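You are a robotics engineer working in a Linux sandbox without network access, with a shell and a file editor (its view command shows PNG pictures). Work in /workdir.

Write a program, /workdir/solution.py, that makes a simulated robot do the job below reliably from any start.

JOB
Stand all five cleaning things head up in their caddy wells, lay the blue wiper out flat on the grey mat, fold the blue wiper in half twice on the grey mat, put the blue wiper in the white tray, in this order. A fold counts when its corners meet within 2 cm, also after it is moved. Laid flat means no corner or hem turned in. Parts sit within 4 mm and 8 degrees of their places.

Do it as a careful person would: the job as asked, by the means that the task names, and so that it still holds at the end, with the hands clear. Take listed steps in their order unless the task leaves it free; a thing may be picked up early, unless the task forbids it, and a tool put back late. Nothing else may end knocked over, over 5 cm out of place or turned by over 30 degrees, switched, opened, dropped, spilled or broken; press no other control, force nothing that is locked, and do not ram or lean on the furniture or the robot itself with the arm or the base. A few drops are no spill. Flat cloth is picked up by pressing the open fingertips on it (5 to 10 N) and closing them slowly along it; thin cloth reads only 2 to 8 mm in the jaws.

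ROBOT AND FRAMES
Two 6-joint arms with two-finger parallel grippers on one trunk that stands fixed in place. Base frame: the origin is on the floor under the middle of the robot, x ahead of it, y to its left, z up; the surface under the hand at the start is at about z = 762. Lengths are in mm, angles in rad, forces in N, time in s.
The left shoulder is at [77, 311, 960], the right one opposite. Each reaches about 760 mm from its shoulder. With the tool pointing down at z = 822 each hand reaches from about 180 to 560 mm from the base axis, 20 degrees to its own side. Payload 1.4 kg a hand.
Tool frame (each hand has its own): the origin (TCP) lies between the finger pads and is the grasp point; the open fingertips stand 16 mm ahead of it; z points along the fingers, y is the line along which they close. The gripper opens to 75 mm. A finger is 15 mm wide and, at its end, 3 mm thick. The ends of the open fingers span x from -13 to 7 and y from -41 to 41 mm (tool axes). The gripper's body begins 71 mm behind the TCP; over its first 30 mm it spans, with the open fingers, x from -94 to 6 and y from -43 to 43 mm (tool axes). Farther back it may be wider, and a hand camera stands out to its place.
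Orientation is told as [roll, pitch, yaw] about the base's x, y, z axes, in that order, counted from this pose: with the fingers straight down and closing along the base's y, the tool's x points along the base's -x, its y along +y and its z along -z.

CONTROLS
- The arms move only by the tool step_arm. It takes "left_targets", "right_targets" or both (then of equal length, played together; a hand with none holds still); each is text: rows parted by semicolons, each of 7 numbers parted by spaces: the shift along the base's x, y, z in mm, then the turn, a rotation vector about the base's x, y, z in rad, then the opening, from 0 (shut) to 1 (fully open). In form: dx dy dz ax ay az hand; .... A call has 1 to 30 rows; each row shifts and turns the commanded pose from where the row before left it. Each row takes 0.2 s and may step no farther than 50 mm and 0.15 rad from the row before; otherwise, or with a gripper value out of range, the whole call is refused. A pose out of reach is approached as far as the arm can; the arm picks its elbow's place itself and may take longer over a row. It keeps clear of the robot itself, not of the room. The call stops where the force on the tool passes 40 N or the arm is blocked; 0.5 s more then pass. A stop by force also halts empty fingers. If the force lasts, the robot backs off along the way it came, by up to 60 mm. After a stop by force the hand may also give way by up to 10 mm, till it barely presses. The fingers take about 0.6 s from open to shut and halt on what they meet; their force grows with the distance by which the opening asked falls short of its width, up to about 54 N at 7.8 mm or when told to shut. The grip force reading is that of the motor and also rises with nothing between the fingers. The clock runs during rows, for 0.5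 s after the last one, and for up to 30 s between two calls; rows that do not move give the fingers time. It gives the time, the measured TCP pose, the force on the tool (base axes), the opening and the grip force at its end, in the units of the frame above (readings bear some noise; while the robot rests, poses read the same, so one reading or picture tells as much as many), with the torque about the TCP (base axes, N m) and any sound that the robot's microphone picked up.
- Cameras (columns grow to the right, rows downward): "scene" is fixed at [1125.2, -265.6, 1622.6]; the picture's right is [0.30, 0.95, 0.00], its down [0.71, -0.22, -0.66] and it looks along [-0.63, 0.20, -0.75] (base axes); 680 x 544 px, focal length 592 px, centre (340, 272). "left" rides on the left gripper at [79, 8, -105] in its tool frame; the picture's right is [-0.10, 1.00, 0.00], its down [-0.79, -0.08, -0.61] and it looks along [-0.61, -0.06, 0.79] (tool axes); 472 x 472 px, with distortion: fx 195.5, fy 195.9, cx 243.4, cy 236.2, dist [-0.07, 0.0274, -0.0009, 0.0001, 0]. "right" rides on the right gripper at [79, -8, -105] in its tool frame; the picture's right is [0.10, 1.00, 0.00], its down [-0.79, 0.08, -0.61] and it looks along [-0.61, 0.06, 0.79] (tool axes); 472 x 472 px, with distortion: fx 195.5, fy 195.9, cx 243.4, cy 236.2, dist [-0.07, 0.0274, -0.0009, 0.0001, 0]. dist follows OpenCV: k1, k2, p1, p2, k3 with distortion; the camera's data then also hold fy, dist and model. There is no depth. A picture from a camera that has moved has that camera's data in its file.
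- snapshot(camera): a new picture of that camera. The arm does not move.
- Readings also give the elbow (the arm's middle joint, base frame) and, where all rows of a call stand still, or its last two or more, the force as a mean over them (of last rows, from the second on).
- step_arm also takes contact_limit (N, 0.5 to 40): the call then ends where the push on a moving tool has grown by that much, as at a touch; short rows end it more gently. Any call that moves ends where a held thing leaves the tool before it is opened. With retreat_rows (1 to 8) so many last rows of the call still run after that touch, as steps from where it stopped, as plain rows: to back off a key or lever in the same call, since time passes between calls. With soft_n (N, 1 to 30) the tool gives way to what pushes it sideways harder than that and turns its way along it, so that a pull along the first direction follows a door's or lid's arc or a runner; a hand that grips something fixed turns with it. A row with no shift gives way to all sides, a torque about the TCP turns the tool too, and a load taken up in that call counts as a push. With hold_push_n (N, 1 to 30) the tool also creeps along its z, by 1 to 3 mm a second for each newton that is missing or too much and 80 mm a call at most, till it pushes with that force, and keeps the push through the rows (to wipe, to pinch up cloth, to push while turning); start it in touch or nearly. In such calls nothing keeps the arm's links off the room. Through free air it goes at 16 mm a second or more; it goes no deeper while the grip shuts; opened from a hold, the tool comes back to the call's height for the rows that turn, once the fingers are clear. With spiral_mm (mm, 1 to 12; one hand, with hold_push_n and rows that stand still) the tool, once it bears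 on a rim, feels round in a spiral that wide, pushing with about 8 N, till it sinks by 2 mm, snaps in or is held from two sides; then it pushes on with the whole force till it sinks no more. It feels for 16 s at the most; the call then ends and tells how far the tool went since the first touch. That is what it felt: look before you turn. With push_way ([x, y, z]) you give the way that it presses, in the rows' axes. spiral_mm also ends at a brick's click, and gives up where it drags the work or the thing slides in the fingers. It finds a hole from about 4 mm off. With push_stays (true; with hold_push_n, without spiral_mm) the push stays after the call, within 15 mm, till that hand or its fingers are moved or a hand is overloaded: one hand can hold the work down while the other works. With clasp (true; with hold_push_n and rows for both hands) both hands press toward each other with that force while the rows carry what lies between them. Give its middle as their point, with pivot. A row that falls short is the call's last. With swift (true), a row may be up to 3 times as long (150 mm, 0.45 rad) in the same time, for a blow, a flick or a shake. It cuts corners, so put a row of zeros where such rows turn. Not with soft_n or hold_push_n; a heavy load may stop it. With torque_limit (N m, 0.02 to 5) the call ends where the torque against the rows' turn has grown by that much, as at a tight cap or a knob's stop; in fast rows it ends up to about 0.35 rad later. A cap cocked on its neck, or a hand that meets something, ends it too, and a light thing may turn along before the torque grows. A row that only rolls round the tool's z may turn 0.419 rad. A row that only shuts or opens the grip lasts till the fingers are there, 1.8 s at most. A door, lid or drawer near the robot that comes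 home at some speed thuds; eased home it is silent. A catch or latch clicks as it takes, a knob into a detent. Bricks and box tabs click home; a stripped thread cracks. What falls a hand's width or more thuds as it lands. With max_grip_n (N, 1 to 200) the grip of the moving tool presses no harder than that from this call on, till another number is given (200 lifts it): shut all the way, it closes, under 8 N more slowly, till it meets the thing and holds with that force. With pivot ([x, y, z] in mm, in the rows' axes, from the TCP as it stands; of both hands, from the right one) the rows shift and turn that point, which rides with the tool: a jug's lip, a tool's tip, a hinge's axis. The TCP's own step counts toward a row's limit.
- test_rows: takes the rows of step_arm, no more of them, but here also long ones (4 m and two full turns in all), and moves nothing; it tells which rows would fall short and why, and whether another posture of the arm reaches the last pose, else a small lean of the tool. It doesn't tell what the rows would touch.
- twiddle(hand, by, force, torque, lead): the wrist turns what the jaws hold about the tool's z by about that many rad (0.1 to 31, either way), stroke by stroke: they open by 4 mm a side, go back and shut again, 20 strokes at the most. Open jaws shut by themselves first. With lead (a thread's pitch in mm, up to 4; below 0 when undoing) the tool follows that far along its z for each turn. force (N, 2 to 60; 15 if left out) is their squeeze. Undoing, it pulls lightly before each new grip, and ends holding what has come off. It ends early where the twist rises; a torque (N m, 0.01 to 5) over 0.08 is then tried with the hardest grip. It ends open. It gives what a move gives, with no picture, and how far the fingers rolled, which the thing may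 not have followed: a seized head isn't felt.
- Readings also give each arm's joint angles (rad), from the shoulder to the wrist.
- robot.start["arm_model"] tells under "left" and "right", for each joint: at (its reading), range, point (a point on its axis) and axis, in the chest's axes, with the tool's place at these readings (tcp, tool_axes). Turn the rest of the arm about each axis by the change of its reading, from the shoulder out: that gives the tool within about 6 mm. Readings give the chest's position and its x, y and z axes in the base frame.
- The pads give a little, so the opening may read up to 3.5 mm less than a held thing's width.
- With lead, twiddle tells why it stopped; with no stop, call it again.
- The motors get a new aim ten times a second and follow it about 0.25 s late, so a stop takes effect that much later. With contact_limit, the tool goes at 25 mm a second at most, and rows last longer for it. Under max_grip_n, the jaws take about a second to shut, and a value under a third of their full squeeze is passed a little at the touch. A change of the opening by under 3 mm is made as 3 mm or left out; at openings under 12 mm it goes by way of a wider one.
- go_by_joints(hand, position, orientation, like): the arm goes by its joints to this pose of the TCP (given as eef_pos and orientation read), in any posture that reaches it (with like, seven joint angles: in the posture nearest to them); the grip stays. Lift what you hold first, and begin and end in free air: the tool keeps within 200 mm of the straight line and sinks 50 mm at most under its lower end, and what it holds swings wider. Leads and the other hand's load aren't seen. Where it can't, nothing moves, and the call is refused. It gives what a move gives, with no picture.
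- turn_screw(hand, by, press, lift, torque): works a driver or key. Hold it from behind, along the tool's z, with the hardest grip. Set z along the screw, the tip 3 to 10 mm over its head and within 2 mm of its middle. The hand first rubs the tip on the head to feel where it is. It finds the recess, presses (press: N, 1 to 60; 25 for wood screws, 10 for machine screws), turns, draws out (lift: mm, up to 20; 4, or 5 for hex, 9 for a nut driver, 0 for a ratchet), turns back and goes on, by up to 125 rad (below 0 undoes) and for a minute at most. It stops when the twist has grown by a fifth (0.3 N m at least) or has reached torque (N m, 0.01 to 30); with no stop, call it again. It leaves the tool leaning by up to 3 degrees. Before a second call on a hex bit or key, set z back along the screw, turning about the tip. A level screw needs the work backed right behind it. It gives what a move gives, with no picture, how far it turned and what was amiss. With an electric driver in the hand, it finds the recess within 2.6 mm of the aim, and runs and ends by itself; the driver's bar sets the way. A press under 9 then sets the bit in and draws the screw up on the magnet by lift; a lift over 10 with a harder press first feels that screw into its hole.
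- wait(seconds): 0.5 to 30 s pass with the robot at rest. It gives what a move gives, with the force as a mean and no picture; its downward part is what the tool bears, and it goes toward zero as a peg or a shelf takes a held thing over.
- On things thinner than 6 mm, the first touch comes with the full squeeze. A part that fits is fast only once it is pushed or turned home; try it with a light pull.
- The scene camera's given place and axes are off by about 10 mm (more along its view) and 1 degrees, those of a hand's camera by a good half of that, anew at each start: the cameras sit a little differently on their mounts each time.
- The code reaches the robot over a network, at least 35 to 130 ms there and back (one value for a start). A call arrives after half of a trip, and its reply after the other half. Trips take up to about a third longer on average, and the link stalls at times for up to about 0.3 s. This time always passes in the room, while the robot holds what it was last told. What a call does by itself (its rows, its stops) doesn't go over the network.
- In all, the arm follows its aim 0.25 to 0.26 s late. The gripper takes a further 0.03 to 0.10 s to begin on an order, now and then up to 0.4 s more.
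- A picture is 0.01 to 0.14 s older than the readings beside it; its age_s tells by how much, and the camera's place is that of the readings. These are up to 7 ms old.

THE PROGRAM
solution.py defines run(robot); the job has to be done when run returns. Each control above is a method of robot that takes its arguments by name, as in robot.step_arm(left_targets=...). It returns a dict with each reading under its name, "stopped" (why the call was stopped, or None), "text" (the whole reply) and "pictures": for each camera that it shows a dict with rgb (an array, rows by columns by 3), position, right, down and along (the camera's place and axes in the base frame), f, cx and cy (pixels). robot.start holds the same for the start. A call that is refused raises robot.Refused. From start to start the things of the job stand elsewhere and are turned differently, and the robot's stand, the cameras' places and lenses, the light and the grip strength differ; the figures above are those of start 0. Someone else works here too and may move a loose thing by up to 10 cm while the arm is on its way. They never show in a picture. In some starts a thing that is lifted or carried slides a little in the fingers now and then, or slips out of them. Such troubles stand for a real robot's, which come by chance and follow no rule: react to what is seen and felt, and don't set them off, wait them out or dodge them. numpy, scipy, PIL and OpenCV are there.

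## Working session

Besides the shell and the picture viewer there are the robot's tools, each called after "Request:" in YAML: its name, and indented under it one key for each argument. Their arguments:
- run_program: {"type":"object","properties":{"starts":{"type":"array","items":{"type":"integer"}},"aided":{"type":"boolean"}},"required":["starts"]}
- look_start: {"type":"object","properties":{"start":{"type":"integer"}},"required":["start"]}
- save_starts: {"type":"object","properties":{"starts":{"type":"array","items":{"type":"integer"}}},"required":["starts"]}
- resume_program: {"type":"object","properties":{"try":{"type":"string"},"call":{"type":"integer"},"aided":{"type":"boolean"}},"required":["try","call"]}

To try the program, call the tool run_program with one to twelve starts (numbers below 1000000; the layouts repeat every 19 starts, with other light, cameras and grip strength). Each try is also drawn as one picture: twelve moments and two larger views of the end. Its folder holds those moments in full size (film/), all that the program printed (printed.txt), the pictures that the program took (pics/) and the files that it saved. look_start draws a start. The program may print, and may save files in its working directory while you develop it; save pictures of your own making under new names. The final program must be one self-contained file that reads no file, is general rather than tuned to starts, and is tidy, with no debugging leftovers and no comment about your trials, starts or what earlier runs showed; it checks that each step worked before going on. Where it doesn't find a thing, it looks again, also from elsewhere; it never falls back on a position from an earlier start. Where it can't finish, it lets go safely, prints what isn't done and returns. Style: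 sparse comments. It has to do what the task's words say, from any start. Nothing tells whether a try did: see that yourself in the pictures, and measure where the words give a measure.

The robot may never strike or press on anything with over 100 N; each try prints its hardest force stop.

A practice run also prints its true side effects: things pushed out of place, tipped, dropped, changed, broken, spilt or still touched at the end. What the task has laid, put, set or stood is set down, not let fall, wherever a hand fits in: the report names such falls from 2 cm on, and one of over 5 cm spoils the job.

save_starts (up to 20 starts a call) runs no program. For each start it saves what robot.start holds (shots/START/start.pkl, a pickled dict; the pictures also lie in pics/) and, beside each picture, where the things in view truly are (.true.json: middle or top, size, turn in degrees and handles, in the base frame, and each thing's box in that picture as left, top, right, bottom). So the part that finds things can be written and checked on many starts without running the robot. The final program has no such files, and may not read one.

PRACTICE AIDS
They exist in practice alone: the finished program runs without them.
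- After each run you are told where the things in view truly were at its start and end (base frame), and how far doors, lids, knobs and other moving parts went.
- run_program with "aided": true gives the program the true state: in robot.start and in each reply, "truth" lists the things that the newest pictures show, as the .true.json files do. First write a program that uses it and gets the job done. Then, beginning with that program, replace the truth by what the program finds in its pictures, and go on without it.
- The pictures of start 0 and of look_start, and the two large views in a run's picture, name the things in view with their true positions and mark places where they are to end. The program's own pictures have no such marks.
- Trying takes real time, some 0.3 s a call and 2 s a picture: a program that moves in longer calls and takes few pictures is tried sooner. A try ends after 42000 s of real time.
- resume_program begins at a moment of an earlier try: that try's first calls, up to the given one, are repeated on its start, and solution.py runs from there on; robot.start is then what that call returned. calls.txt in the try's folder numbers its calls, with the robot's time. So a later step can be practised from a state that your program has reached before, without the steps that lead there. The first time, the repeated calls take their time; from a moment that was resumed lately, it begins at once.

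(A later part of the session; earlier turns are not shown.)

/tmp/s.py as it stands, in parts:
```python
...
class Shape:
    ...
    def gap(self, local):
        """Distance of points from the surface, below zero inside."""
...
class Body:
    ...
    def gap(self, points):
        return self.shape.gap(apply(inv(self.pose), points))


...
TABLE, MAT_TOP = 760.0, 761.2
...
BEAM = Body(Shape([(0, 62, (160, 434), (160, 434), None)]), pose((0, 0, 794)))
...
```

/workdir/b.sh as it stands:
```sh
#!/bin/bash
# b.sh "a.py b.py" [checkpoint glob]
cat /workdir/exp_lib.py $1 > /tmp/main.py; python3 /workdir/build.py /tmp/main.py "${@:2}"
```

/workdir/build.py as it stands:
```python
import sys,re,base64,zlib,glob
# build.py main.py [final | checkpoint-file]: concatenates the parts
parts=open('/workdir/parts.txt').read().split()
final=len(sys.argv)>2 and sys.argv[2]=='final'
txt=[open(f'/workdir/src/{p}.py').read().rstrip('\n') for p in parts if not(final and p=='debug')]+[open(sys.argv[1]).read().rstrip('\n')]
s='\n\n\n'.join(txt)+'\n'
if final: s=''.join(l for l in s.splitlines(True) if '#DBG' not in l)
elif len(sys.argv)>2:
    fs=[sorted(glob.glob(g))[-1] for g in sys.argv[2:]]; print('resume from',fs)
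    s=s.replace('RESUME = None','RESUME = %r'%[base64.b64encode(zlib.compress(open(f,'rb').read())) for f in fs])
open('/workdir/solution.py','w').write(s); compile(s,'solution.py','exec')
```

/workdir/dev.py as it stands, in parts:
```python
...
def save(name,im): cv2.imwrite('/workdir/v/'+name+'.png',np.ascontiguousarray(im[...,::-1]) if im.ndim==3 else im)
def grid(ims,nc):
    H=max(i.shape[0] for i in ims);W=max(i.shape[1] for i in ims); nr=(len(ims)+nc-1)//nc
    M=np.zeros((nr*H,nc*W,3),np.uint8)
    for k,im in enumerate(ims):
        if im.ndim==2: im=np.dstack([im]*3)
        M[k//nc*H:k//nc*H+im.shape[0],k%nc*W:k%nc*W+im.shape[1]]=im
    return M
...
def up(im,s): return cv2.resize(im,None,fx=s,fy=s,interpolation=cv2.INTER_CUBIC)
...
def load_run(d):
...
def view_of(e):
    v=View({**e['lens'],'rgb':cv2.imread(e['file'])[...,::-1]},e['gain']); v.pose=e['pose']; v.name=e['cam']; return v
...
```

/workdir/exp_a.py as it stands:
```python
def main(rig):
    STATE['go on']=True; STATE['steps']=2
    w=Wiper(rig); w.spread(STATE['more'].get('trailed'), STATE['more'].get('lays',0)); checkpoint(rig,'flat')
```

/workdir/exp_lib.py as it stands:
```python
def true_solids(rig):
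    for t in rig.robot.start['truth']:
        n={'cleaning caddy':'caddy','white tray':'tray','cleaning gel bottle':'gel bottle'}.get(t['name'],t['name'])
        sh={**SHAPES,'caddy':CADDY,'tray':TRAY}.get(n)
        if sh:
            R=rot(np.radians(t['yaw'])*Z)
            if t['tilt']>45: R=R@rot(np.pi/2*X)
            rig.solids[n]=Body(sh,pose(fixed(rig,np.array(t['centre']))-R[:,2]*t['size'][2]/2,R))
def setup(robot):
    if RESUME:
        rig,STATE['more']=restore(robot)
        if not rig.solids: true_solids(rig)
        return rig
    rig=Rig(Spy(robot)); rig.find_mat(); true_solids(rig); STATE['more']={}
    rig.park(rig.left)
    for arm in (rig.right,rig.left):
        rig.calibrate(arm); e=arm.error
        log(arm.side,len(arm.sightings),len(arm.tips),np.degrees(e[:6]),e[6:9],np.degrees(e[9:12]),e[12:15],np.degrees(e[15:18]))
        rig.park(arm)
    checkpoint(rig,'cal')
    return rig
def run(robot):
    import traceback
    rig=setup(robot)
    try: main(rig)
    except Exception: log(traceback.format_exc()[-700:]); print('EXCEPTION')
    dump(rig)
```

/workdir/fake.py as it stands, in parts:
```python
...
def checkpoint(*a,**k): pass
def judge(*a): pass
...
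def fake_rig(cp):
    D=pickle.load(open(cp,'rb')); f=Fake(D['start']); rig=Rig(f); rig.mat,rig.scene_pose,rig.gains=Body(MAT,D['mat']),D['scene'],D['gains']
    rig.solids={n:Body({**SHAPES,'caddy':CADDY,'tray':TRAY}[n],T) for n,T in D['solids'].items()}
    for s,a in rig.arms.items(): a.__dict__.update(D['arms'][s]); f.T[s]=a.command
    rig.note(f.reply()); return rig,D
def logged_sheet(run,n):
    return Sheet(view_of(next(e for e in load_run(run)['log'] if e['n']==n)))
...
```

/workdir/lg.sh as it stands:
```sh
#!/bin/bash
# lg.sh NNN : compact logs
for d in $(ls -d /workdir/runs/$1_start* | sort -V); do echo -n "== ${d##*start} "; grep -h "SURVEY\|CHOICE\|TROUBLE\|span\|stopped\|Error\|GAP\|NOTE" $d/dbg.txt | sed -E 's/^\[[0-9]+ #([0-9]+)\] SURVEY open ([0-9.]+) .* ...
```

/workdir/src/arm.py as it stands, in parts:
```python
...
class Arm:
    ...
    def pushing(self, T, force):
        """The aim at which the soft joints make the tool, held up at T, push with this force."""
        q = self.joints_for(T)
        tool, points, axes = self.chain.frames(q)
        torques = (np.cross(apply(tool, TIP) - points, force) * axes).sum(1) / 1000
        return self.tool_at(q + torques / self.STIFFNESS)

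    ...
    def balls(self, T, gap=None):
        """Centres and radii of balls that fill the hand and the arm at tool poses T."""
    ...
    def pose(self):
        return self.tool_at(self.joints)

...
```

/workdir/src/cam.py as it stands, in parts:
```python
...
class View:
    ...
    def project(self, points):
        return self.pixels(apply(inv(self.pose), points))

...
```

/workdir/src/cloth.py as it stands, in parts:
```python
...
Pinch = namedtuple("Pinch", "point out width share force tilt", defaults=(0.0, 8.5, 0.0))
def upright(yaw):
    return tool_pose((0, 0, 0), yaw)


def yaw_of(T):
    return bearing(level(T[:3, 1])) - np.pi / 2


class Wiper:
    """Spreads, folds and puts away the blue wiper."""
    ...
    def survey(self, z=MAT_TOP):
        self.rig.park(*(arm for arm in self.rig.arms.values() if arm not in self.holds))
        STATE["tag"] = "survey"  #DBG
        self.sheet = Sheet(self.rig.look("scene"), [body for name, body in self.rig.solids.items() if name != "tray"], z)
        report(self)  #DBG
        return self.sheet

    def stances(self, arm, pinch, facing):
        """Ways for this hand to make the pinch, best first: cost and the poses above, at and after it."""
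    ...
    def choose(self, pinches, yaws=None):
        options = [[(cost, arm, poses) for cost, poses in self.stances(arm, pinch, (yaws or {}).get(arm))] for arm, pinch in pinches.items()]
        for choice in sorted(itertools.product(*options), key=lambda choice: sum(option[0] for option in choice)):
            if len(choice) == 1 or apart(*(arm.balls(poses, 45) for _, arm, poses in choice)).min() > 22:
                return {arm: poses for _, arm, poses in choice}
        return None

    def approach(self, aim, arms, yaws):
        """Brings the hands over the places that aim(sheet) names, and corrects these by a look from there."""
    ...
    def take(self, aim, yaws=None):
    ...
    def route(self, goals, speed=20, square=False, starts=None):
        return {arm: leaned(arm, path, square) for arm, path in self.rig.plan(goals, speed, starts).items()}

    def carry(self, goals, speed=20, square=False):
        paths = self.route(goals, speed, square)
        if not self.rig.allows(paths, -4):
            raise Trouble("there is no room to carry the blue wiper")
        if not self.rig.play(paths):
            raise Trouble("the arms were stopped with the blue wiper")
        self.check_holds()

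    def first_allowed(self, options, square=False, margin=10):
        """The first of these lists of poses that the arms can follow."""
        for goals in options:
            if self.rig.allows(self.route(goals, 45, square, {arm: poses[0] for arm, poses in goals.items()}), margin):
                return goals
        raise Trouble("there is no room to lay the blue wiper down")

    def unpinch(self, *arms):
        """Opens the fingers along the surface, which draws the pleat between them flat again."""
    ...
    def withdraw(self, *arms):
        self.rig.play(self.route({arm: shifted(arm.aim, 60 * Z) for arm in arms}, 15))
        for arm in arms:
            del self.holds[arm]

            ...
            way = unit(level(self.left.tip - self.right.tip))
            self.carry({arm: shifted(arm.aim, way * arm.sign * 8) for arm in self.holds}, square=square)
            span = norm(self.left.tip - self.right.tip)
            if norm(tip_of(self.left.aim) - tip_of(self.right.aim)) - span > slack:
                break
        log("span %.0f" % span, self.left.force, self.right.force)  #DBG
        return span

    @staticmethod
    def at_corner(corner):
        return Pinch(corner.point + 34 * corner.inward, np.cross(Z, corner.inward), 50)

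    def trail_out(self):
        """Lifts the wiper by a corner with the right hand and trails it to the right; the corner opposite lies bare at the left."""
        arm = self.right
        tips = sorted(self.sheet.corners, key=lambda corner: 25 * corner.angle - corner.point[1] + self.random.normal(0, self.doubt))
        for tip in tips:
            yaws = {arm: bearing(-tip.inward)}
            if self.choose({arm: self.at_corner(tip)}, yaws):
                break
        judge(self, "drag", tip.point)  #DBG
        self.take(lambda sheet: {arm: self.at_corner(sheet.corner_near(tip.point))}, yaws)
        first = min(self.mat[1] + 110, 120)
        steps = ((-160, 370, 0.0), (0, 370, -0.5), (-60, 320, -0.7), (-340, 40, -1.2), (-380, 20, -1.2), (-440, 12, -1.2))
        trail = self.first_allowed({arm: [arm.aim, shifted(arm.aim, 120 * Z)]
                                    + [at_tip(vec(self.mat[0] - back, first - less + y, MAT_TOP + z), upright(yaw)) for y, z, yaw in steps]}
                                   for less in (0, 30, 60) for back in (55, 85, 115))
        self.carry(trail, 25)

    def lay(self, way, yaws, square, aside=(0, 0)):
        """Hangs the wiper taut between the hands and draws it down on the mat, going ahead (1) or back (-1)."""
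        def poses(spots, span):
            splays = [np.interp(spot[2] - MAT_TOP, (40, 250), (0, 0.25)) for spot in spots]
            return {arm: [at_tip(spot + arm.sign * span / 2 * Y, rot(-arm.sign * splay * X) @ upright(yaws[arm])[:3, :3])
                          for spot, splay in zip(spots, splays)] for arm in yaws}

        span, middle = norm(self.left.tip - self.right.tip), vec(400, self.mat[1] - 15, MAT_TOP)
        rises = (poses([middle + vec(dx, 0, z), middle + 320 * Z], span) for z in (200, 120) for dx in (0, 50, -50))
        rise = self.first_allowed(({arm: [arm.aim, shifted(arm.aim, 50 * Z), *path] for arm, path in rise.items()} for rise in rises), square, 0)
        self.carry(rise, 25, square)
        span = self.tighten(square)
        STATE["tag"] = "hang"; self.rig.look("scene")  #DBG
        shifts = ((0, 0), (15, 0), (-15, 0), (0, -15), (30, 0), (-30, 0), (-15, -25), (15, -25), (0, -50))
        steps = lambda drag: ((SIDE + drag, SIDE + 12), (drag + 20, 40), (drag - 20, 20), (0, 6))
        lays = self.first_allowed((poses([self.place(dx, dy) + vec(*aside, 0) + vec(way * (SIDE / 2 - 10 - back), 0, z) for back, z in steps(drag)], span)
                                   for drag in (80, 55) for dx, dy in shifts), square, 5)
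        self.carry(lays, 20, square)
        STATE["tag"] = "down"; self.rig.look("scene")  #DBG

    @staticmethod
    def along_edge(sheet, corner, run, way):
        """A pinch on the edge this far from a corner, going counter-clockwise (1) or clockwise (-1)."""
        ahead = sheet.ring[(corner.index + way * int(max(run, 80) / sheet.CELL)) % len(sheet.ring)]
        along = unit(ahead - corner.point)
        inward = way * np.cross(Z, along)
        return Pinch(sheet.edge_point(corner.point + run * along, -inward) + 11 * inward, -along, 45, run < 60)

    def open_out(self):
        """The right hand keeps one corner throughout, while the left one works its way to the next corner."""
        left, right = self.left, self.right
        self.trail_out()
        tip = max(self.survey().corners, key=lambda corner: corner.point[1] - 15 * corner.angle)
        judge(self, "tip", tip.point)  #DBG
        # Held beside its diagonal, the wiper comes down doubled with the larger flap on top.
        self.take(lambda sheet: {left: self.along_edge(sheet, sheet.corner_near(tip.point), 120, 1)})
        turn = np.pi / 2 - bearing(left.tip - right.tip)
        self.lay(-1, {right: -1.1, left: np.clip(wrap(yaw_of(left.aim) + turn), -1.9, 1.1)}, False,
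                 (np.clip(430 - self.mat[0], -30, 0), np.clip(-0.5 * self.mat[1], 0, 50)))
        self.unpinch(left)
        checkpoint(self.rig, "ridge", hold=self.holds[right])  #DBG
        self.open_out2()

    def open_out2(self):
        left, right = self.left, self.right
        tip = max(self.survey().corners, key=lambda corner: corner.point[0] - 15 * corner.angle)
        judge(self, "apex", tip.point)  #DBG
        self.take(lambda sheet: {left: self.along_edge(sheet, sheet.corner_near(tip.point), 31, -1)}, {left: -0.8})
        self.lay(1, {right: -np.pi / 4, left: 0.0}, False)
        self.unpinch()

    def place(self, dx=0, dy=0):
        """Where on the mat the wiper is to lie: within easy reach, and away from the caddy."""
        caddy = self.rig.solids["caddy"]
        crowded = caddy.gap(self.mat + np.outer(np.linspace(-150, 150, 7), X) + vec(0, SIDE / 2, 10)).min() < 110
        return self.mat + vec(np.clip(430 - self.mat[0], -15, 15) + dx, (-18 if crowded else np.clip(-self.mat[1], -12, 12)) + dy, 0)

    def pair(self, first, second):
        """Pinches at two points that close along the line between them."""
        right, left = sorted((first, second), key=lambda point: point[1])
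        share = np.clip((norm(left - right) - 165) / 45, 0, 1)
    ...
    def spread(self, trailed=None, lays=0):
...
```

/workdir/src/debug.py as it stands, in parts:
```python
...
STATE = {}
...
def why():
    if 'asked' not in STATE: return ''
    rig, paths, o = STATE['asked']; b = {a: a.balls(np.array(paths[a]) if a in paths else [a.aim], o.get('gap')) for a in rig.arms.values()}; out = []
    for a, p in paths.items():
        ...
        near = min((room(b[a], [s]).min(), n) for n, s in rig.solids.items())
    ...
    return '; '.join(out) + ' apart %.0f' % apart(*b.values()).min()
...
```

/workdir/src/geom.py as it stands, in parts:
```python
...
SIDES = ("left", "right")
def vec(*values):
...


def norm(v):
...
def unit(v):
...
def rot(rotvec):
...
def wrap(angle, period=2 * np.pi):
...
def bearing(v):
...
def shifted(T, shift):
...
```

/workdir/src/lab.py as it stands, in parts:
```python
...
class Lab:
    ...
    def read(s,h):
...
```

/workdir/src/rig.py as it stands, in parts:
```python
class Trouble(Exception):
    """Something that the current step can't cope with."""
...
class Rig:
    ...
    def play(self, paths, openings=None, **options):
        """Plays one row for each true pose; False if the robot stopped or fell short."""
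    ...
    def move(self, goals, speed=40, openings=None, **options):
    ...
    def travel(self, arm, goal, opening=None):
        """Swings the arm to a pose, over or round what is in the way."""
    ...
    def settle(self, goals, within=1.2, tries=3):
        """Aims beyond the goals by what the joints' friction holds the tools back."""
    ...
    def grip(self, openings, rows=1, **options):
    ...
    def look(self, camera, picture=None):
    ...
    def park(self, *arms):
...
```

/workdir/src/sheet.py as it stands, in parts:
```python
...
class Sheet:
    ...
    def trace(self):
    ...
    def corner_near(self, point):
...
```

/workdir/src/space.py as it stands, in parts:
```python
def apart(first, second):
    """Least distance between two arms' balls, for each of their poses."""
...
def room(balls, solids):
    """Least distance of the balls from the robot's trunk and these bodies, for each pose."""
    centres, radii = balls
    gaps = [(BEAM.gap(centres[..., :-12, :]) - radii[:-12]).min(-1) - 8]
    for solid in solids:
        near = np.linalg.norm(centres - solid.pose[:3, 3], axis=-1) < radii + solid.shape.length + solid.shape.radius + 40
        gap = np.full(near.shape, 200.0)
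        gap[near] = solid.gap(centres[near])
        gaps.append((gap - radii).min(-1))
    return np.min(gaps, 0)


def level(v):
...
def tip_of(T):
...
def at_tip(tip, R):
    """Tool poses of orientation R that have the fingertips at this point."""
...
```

```bash
cd /workdir && ./lg.sh 038; rm -f v/a.png; python3 sv.py '038_start*' 10 2.4
```

```text
== 0 |#48 0.27 drag [3] [0] r2.2 |#62 0.34 tip [1] [79] TROUBLE the hands can't get at the blue wiper r reach 0.13 37/63 j3 beam 166 room 60 tray apart 263 |#66 0.35 drag [1] [79] r2.6 |#79 0.37 tip [3] [4] l10.4 s245 _pickle.PicklingError: Can't pickle <class '<run_path>.Pinch'>: import of module '<run_path>' failed 
== 1 |#45 0.23 drag [3] [4] r8.0 |#57 0.37 tip [1] [74] l2.8 s216 _pickle.PicklingError: Can't pickle <class '<run_path>.Pinch'>: import of module '<run_path>' failed 
== 2 |#48 0.3 drag [3] [7] r1.7 |#60 0.44 tip [1] [70] TROUBLE the hands can't get at the blue wiper l reach 0.27 0/22 j3 beam 44 room 44 alcohol dispenser apart 48 |#67 0.46 drag [1] [68] r2.1 |#80 0.53 tip [3] [30] TROUBLE the hands can't get at the blue wiper r reach 0.13 29/59 j3 beam 115 room 65 tray apart 242 |#84 0.55 
== 3 |#48 0.27 drag [3] [4] r0.0 r1.8 |#70 0.34 tip [1] [2] l2.2 s211 _pickle.PicklingError: Can't pickle <class '<run_path>.Pinch'>: import of module '<run_path>' failed 
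== 4 |#48 0.25 drag [3] [27] r2.6 |#62 0.38 tip [1] [69] stopped None ['row 6 (row 6: the arm would meet the other arm; short by 4.0 mm and 0.017 rad)'] stopped None ['row 1 (row 1: the arm would meet the other arm; short by 49.0 mm and 0.105 rad)'] stopped None ['row 1 (row 1: the arm would meet the other arm; short by 47.0 mm and 0.105 rad)'] LEFT l2.6 s208 _pickle.PicklingError: Can't pickle <class '<run_path>.Pinch'>: import of module '<run_path>' failed 
== 5 |#48 0.26 drag [3] [0] r1.6 |#60 0.34 tip [1] [7] l2.2 s250 _pickle.PicklingError: Can't pickle <class '<run_path>.Pinch'>: import of module '<run_path>' failed 
== 6 |#48 0.27 drag [3] [19] r2.0 |#62 0.44 tip [1] [64] TROUBLE the hands can't get at the blue wiper r reach 0.16 22/52 j3 beam 148 room 140 alcohol dispenser apart 214 |#66 0.45 drag [1] [63] r2.0 |#79 0.44 tip [3] [17] stopped None ["row 3 (row 3: the arm would meet the robot's body; short by 8.0 mm and 0.017 rad)"] stopped None ["row 1 (row 1: the arm would meet the robot's body; short by 27.0 mm and 0.052 rad)"] stopped None ["row 1 (row 1: the arm would meet the robot's body; short by 27.0 mm and 0.052 rad)"] stopped None ['row 1 (row 1: the arm would meet the other arm; short by 29.0 mm and 0.052 rad)'] l2.6 s220 _pickle.PicklingError: Can't pickle <class '<run_path>.Pinch'>: import of module '<run_path>' failed 
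== 7 |#48 0.27 drag [3] [29] r2.5 |#61 0.39 tip [1] [3] l2.2 s242 _pickle.PicklingError: Can't pickle <class '<run_path>.Pinch'>: import of module '<run_path>' failed 
== 10 |#48 0.28 drag [3] [30] r1.9 |#60 0.37 tip [1] [5] l2.4 TROUBLE there is no room to lay the blue wiper down r reach 0.13 13/14 j3 beam 178 room 77 tray; l reach 0.20 13/14 j3 beam 57 room 57 alcohol dispenser apart -13 |#80 0.35 drag [1] [4] r0.0 r1.7 |#103 0.41 tip [3] [3] stopped None ['row 6 (row 6: the arm would meet the other arm; short by 7.0 mm and 0.017 rad)'] stopped None ['row 1 (row 1: the arm would meet the other arm; short by 25.0 mm and 0.052 rad)'] stopped None ['row 1 (row 1: the arm would meet the other arm; short by 48.0 mm and 0.105 rad)'] stopped None ['row 1 (row 1: the arm would meet the other arm; short by 48.0 mm and 0.105 rad)'] l2.9 s196 _pickle.PicklingError: Can't pickle <class '<run_path>.Pinch'>: import of module '<run_path>' failed 
== 16 |#48 0.28 drag [0] [5] TROUBLE the hands can't get at the blue wiper r reach 0.26 0/14 j3 beam 104 room 104 alcohol dispenser apart 510 |#52 0.28 drag [3] [31] LEFT r1.9 |#65 0.42 tip [1] [66] TROUBLE the hands can't get at the blue wiper r reach 0.18 21/51 j3 beam 230 room 140 alcohol dispenser apart 339 |#69 0.43 
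```

View /workdir/v/a.png

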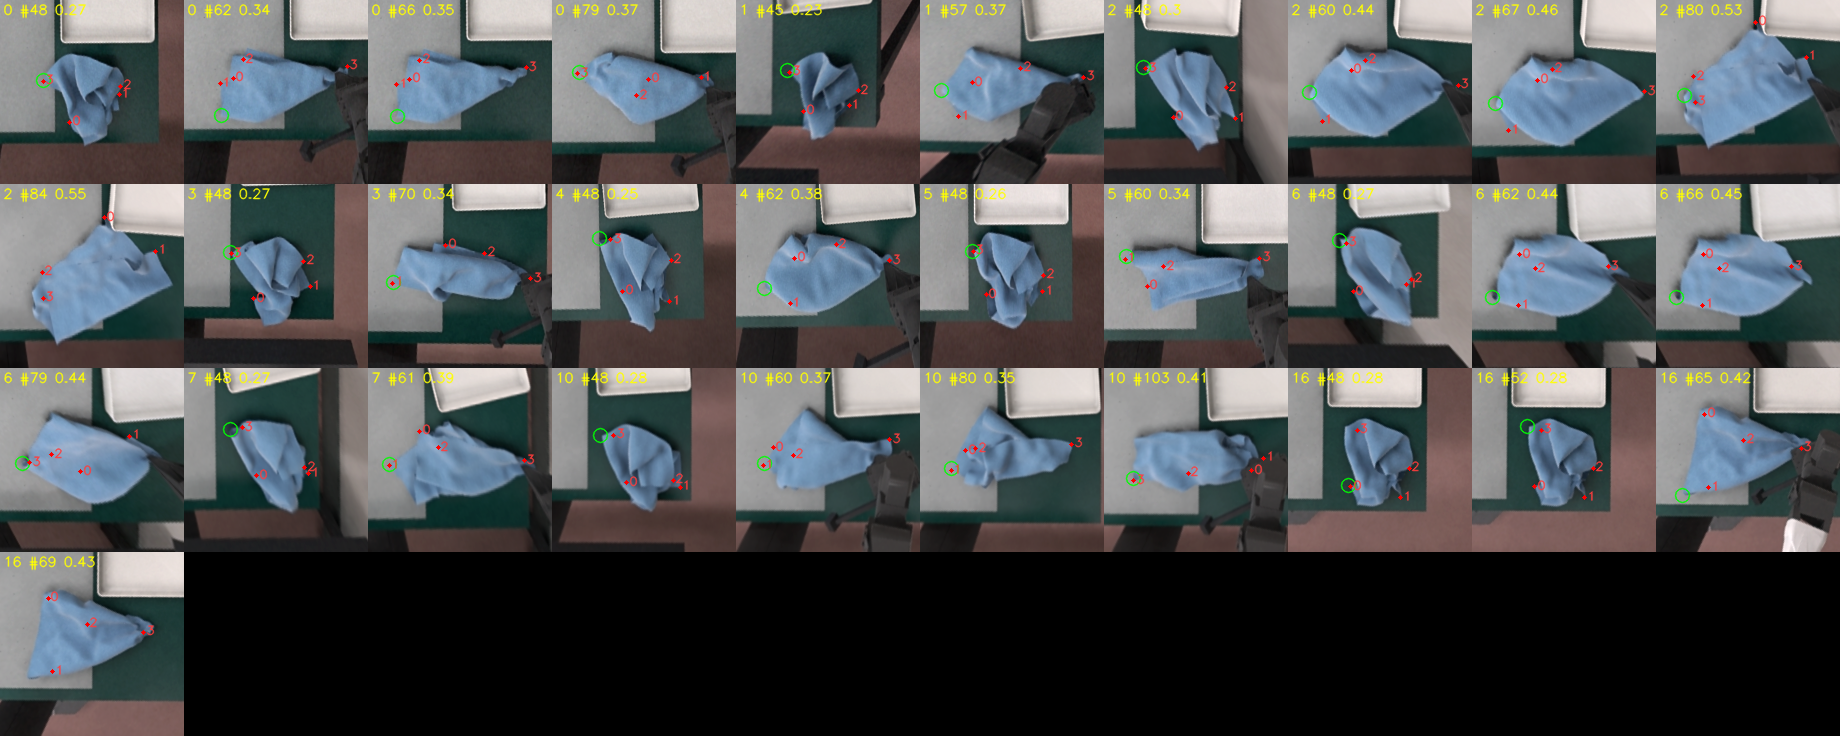

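```bash
cd /workdir
grep -h "span" runs/038_start*/dbg.txt; cat > an5.py <<'E'
exec(open('dev.py').read())
ims=[]
for s in (3,5,7,1):
    D=load_run(f'runs/038_start{s}')
    for e in D['log']:
        if e['tag'] in('hang','down'):
            v=view_of(e); im=up(np.clip(v.image*1.15,0,255).astype(np.uint8),1.5); m=(v.project((e['tools']['left'][:3,3]+e['tools']['right'][:3,3])/2)*1.5).astype(int); m=np.clip(m+(0,40),200,600)
            ims.append(np.ascontiguousarray(im[m[1]-200:m[1]+200,m[0]-200:m[0]+200]))
save('a',grid(ims,4))
E
rm -f v/a.png; python3 an5.py
```

```text
[166 #94] span 245 [ 1.2 -2.3  1.3] [-3.1  2.6 -2.9]
[117 #72] span 216 [ 0.9 -2.6  0.2] [-2.4  2.1 -2.5]
[200 #117] span 196 [ 0.9 -3.8  1. ] [-0.5  4.   0.4]
[125 #83] span 211 [ 1.  -3.3  1.3] [ 2.2  3.4 -0.2]
[124 #79] span 208 [ 1.7 -3.   0.7] [2.1 4.6 1.9]
[122 #72] span 250 [ 1.6 -3.2  0.9] [-0.1  2.6 -1.4]
[159 #94] span 220 [ 1.  -4.   1.7] [ 1.4  2.2 -0.6]
[121 #76] span 242 [ 2.8 -3.1  1.7] [-1.4  2.6 -1.8]
```

View /workdir/v/a.png

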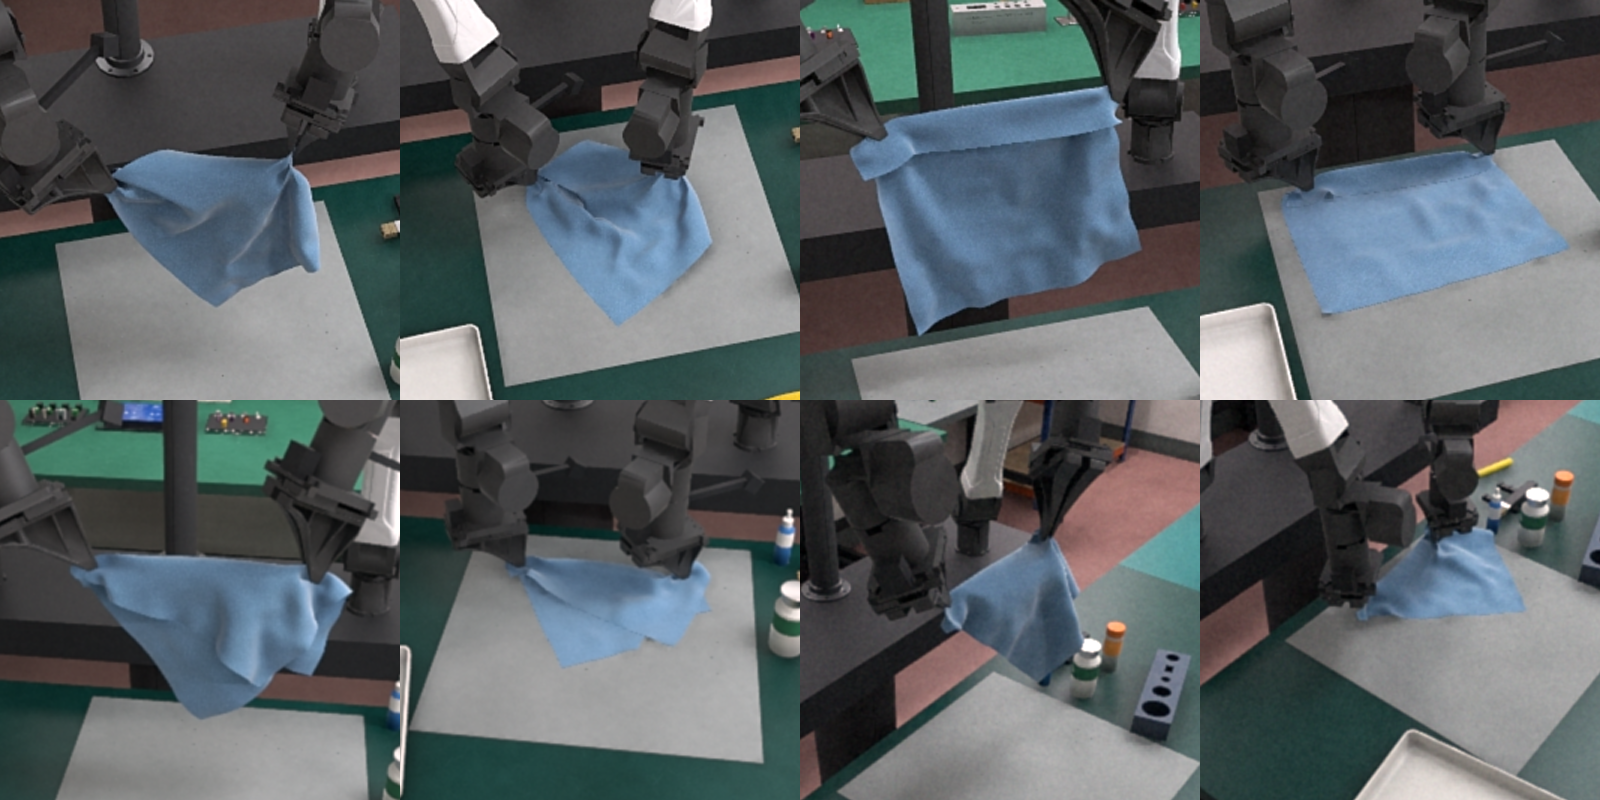

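```bash
cd /workdir && cat > an4.py <<'E'
exec(open('fake.py').read())
for s in (4,10,6):
    run=f'runs/038_start{s}'; cp=sorted(glob.glob(run+'/cp*spread.pkl'))[0]; rig,D=fake_rig(cp); L=load_run(run)['log']
    print(os.popen(f'grep -B2 -A3 "would meet" {run}/dbg.txt | cut -c1-150').read())
    for e in [e for e in L if e['tag'] in('pressed',)][-1:]:
        (a,ra),(b,rb)=[arm.balls(e['tools'][arm.side],e['gaps'][arm.side]) for arm in (rig.left,rig.right)]
        d=np.linalg.norm(a[:,None]-b[None],axis=-1)-ra[:,None]-rb
        for k in np.argsort(d.ravel())[:4]:
            i,j=np.unravel_index(k,d.shape); print(s,e['n'],round(d[i,j]),i-len(ra),j-len(ra),a[i],b[j])
        g=BEAM.gap(a)-ra; print('beam',g[:-12].min().round(),g[:-12].argmin()-len(ra),a[g[:-12].argmin()], [ (e['tools'][x][:3,3].round(),round(yaw_of(e['tools'][x]),2)) for x in SIDES])
E
python3 an4.py; grep -n "def drag" -A22 old/src_a/cloth.py | head -40
```

```text
[100 #64] refined [array([43.3, -7.3,  0. ])]
[102 #66] refined [array([1.1, 0.2, 0. ])]
[105 #68] stopped None ['row 6 (row 6: the arm would meet the other arm; short by 4.0 mm and 0.017 rad)']
[105 #69] pressed left [-2.  -2.1  4.6] [ 2.5 -3.9  7.3]
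[107 #70] stopped None ['row 1 (row 1: the arm would meet the other arm; short by 49.0 mm and 0.105 rad)']
[108 #71] stopped None ['row 1 (row 1: the arm would meet the other arm; short by 47.0 mm and 0.105 rad)']
[110 #72] stopped stopped in row 2 (left hand): the held thing left the tool; the commanded pose is now the measured one ['row 1 (row 1: the arm would
[116 #75] lifted left GAP 2.6
[124 #79] span 208 [ 1.7 -3.   0.7] [2.1 4.6 1.9]
[143 #86] ~~~^^^^^^^^^^^^^^^^^^^^^^^^^^^^^^^^^^^^^^^^^^^

4 69 10 -2 -13 [ 373.09 -188.72  961.95] [ 425.62 -246.11  910.7 ]
4 69 29 -32 -13 [ 423.18 -178.76  892.46] [ 425.62 -246.11  910.7 ]
4 69 35 -29 -13 [ 400.15 -179.69  882.76] [ 425.62 -246.11  910.7 ]
4 69 39 -42 -13 [ 433.35 -186.36  865.16] [ 425.62 -246.11  910.7 ]
beam 76.0 -13 [ 258.77 -157.3   860.55] [(array([ 380., -153.,  780.]), 0.04), (array([ 455., -321.,  789.]), -1.2)]
[175 #103] CHOICE tip [3] [3.]
[180 #105] refined [array([ 7.2, -0.7,  0. ])]
[183 #107] stopped None ['row 6 (row 6: the arm would meet the other arm; short by 7.0 mm and 0.017 rad)']
[183 #108] pressed left [-1.  -1.8  5.5] [ 0.6 -1.9  7.2]
[185 #109] stopped None ['row 1 (row 1: the arm would meet the other arm; short by 25.0 mm and 0.052 rad)']
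[186 #110] stopped None ['row 1 (row 1: the arm would meet the other arm; short by 48.0 mm and 0.105 rad)']
[187 #111] stopped None ['row 1 (row 1: the arm would meet the other arm; short by 48.0 mm and 0.105 rad)']
[193 #114] lifted left GAP 2.9
[200 #117] span 196 [ 0.9 -3.8  1. ] [-0.5  4.   0.4]
[213 #124] ~~~^^^^^^^^^^^^^^^^^^^^^^^^^^^^^^^^^^^^^^^^^^^

10 108 2 -2 -13 [ 346.84 -189.33  965.38] [ 367.4  -251.93  910.94]
10 108 18 -32 -13 [ 374.47 -197.4   889.51] [ 367.4  -251.93  910.94]
10 108 27 -29 -13 [ 351.07 -192.85  881.99] [ 367.4  -251.93  910.94]
10 108 31 -42 -13 [ 379.99 -207.11  861.48] [ 367.4  -251.93  910.94]
beam 37.0 -13 [ 217.33 -137.99  872.63] [(array([ 329., -161.,  782.]), -0.19), (array([ 397., -326.,  789.]), -1.2)]
[134 #79] CHOICE tip [3] [17.]
[139 #81] refined [array([12.9, -5.3,  0. ])]
[142 #83] stopped None ["row 3 (row 3: the arm would meet the robot's body; short by 8.0 mm and 0.017 rad)"]
[142 #84] pressed left [-2.1  0.5 16.1] [-2.1  3.6  7.3]
[143 #85] stopped None ["row 1 (row 1: the arm would meet the robot's body; short by 27.0 mm and 0.052 rad)"]
[144 #86] stopped None ["row 1 (row 1: the arm would meet the robot's body; short by 27.0 mm and 0.052 rad)"]
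[145 #87] stopped None ['row 1 (row 1: the arm would meet the other arm; short by 29.0 mm and 0.052 rad)']
[152 #90] lifted left GAP 2.6
[159 #94] span 220 [ 1.  -4.   1.7] [ 1.4  2.2 -0.6]
[174 #101] ~~~^^^^^^^^^^^^^^^^^^^^^^^^^^^^^^^^^^^^^^^^^^^

6 84 6 -2 -13 [ 306.93 -202.09  971.46] [ 327.68 -262.18  909.59]
6 84 18 -32 -13 [ 333.64 -205.63  893.98] [ 327.68 -262.18  909.59]
6 84 29 -42 -13 [ 333.82 -214.8   865.3 ] [ 327.68 -262.18  909.59]
6 84 31 -29 -13 [ 311.6  -194.88  889.1 ] [ 327.68 -262.18  909.59]
beam 31.0 -13 [ 196.42 -107.26  895.28] [(array([ 289., -153.,  792.]), -0.46), (array([ 358., -337.,  788.]), -1.19)]grep: old/src_a/cloth.py: No such file or directory
```

```bash
cd /workdir && cp src/cloth.py old/cloth_s3.py && python3 - <<'E'
s=open('src/cloth.py').read()
s=s.replace('''        options = [[(cost, arm, poses) for cost, poses in self.stances(arm, pinch, (yaws or {}).get(arm))] for arm, pinch in pinches.items()]
        for choice in sorted(itertools.product(*options), key=lambda choice: sum(option[0] for option in choice)):
            if len(choice) == 1 or apart(*(arm.balls(poses, 45) for _, arm, poses in choice)).min() > 22:
                return {arm: poses for _, arm, poses in choice}
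''','''        options = [[(cost, arm, poses) for cost, poses in self.stances(arm, pinch, (yaws or {}).get(arm))] for arm, pinch in pinches.items()]
        holding = [arm.balls([arm.aim]) for arm in self.holds if arm not in pinches]
        for choice in sorted(itertools.product(*options), key=lambda choice: sum(option[0] for option in choice)):
            balls = [arm.balls(poses, 45) for _, arm, poses in choice] + holding
            if len(balls) == 1 or apart(*balls).min() > 22:
                return {arm: poses for _, arm, poses in choice}
''')
a=s.index('    @staticmethod\n    def at_corner'); b=s.index('    def lay(self')
s=s[:a]+'''    @staticmethod
    def at_corner(corner, depth=38):
        return Pinch(corner.point + depth * corner.inward, np.cross(Z, corner.inward), 50)

    def trail_out(self):
        """Lifts the wiper by a corner with the right hand and trails it to the left, so that the corner opposite lies bare."""
        arm = self.right
        tips = sorted(self.sheet.corners, key=lambda corner: 25 * corner.angle - corner.point[1] + self.random.normal(0, self.doubt))
        for tip in tips:
            yaws = {arm: bearing(-tip.inward)}
            if self.choose({arm: self.at_corner(tip)}, yaws):
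                break
        judge(self, "drag", tip.point)  #DBG
        self.take(lambda sheet: {arm: self.at_corner(sheet.corner_near(tip.point))}, yaws)
        last = min(self.mat[1] + 150, 170)
        steps = ((-400, 300, 0.9), (-470, 410, 0.6), (-400, 385, 0.7), (-200, 190, 1.2), (-70, 30, 1.4), (0, 6, 1.5))
        trail = self.first_allowed({arm: [arm.aim, shifted(arm.aim, 120 * Z)]
                                    + [at_tip(vec(self.mat[0] - back, last - less + y, MAT_TOP + z), upright(yaw)) for y, z, yaw in steps]}
                                   for less in (0, 25, 50, 75) for back in (70, 100, 40))
        self.carry(trail, 25)
        self.unpinch()

    def stroke(self, arm, point, shift, force):
        """Presses the shut fingers on the cloth and slides them."""
        way = unit(shift) if norm(shift) else X
        choices = [self.choose({arm: Pinch(point, -rot(turn * Z) @ way, 2 * norm(shift) * (turn == 0), 1, force)}) for turn in (0, np.pi / 2)]
        if not any(choices):
            raise Trouble("the hands can't get at the blue wiper")
        above, down, _ = next(choice for choice in choices if choice)[arm]
        self.rig.travel(arm, above, 0.0)
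        self.rig.move({arm: shifted(down, 12 * Z)}, 20)
        self.rig.settle({arm: down}, 2.0, 1)
        lag = level(tip_of(arm.aim) - point)
        slide = [arm.pushing(shifted(down, lag + shift * f), -force * Z) for f in np.r_[0, np.linspace(0, 1, 8), 1]]
        self.rig.move({arm: [shifted(down, lag), slide[0]]}, 8)
        self.rig.play({arm: slide})
        STATE["tag"] = "stroked"; self.rig.look(arm.side); log("NOTE stroke", arm.tip - point, arm.force)  #DBG
        self.rig.play(self.route({arm: shifted(arm.aim, 70 * Z - level(tip_of(arm.aim) - arm.tip))}, 20))

'''+s[b:]
a=s.index('    def open_out(self'); b=s.index('    def place(self')
s=s[:a]+'''    def open_out(self):
        """Lays the wiper doubled along a diagonal, and from there by a hem; the right hand keeps its corner meanwhile."""
        left, right = self.left, self.right
        self.trail_out()
        tip = min(self.survey().corners, key=lambda corner: corner.point[1] + 15 * corner.angle)
        head = max(self.sheet.corners, key=lambda corner: corner.point[1] - 15 * corner.angle)
        judge(self, "tips", tip.point, head.point)  #DBG
        axis = unit(tip.point - head.point)
        self.take(lambda sheet: {right: self.along_edge(sheet, sheet.corner_near(tip.point), 31, 1),
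                                 left: Pinch(head.point + 70 * axis, np.cross(Z, axis), 45)}, {right: -0.8, left: -1.3})
        turn = np.pi / 2 - bearing(left.tip - right.tip)
        self.lay(-1, {arm: np.clip(wrap(yaw_of(arm.aim) + turn), least, 1.1) for arm, least in ((right, -1.1), (left, -1.9))}, False,
                 (np.clip(430 - self.mat[0], -30, 0), np.clip(-0.5 * self.mat[1], 0, 50)))
        self.rig.grip({left: 0.4}, 3)
        self.withdraw(left)
        checkpoint(self.rig, "ridge", hold=(tuple(self.holds[right][0]), self.holds[right][1]))  #DBG
        self.open_out2()

    def open_out2(self):
        left, right = self.left, self.right
        apex = max(self.survey().corners, key=lambda corner: corner.point[0] - 15 * corner.angle).point
        judge(self, "apex", apex)  #DBG
        # The upper flap is slid out over the lower one, so that its corner can be taken alone.
        out = unit(np.cross(apex - right.tip, Z))
        self.stroke(left, apex - 75 * X, 45 * out, 6)
        tip = max(self.survey().corners, key=lambda corner: corner.point @ unit(out + X) - 15 * corner.angle)
        judge(self, "apex", tip.point)  #DBG
        self.take(lambda sheet: {left: self.along_edge(sheet, sheet.corner_near(tip.point), 31, -1)}, {left: -0.8})
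        self.lay(1, {right: 0.0, left: 0.0}, True)
        self.unpinch()

'''+s[b:]
open('src/cloth.py','w').write(s)
s=open('src/space.py').read()
s=s.replace("gaps = [(BEAM.gap(centres[..., :-12, :]) - radii[:-12]).min(-1) - 8]","gaps = [(BEAM.gap(centres[..., :-12, :]) - radii[:-12]).min(-1) - 8, BEAM.gap(centres[..., -13, :]) - 48]")
open('src/space.py','w').write(s)
E
cat > an2.py <<'E'
exec(open('fake.py').read())
log=lambda *a:None
def poly(S,pts):
    m=np.zeros(S.GRID.shape[:2],np.uint8); cv2.fillPoly(m,[np.int32((np.array(pts)[:,:2]-S.GRID[0,0,:2])[:,::-1]/S.CELL)],1); S.blue=np.float32(m); S.trace(); return S
for st in (0,1,2,3,4,5,6,7,9,11,13,16):
    run=f'runs/036_start{st}'; cp=sorted(glob.glob(run+'/cp*spread.pkl'))[0]; rig,D=fake_rig(cp); w=Wiper(rig); w.sheet=logged_sheet(run,D['n']); rig.robot.taut=310; N=[0]
    def sv(z=0):
        t=w.right.tip; N[0]+=1; rig.park(*(a for a in rig.arms.values() if a not in w.holds))
        if N[0]==1: return poly(w.sheet,[t+vec(0,30,0),t+vec(90,-280,0),t+vec(0,-375,0),t+vec(-90,-280,0)])
        rig.robot.taut=220; A=t+vec(-10,-30,0); return poly(w.sheet,[A,A+(vec(208,208,0) if N[0]==2 else vec(245,170,0)),A+vec(0,400,0)])
    w.survey=sv
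    try: w.open_out(); rig.park(); print(st,rig.mat.pose[:2,3].round(),'ok',round(rig.robot.t))
    except Trouble as t:
        import traceback; print(st,rig.mat.pose[:2,3].round(),N,'TROUBLE',t,why(),[f.name+str(f.lineno) for f in traceback.extract_tb(t.__traceback__)][2:])
E
python3 an2.py
```

```text
0 [463. -21.] ok 116
1 [453. -95.] ok 114
2 [413. -52.] ok 114
3 [405.  73.] ok 110
4 [511.  46.] ok 112
5 [507.  10.] ok 114
6 [414.  -9.] ok 114
7 [398. 108.] ok 110
9 [466.  90.] ok 110
11 [407.   2.] ok 113
13 [505.  11.] ok 117
16 [ 499. -101.] ok 115
```

```bash
cd /workdir && sed -i "s/STATE\['steps'\]=2/STATE['steps']=1/" exp_a.py && ./b.sh exp_a.py
```

```text
(no output)
```

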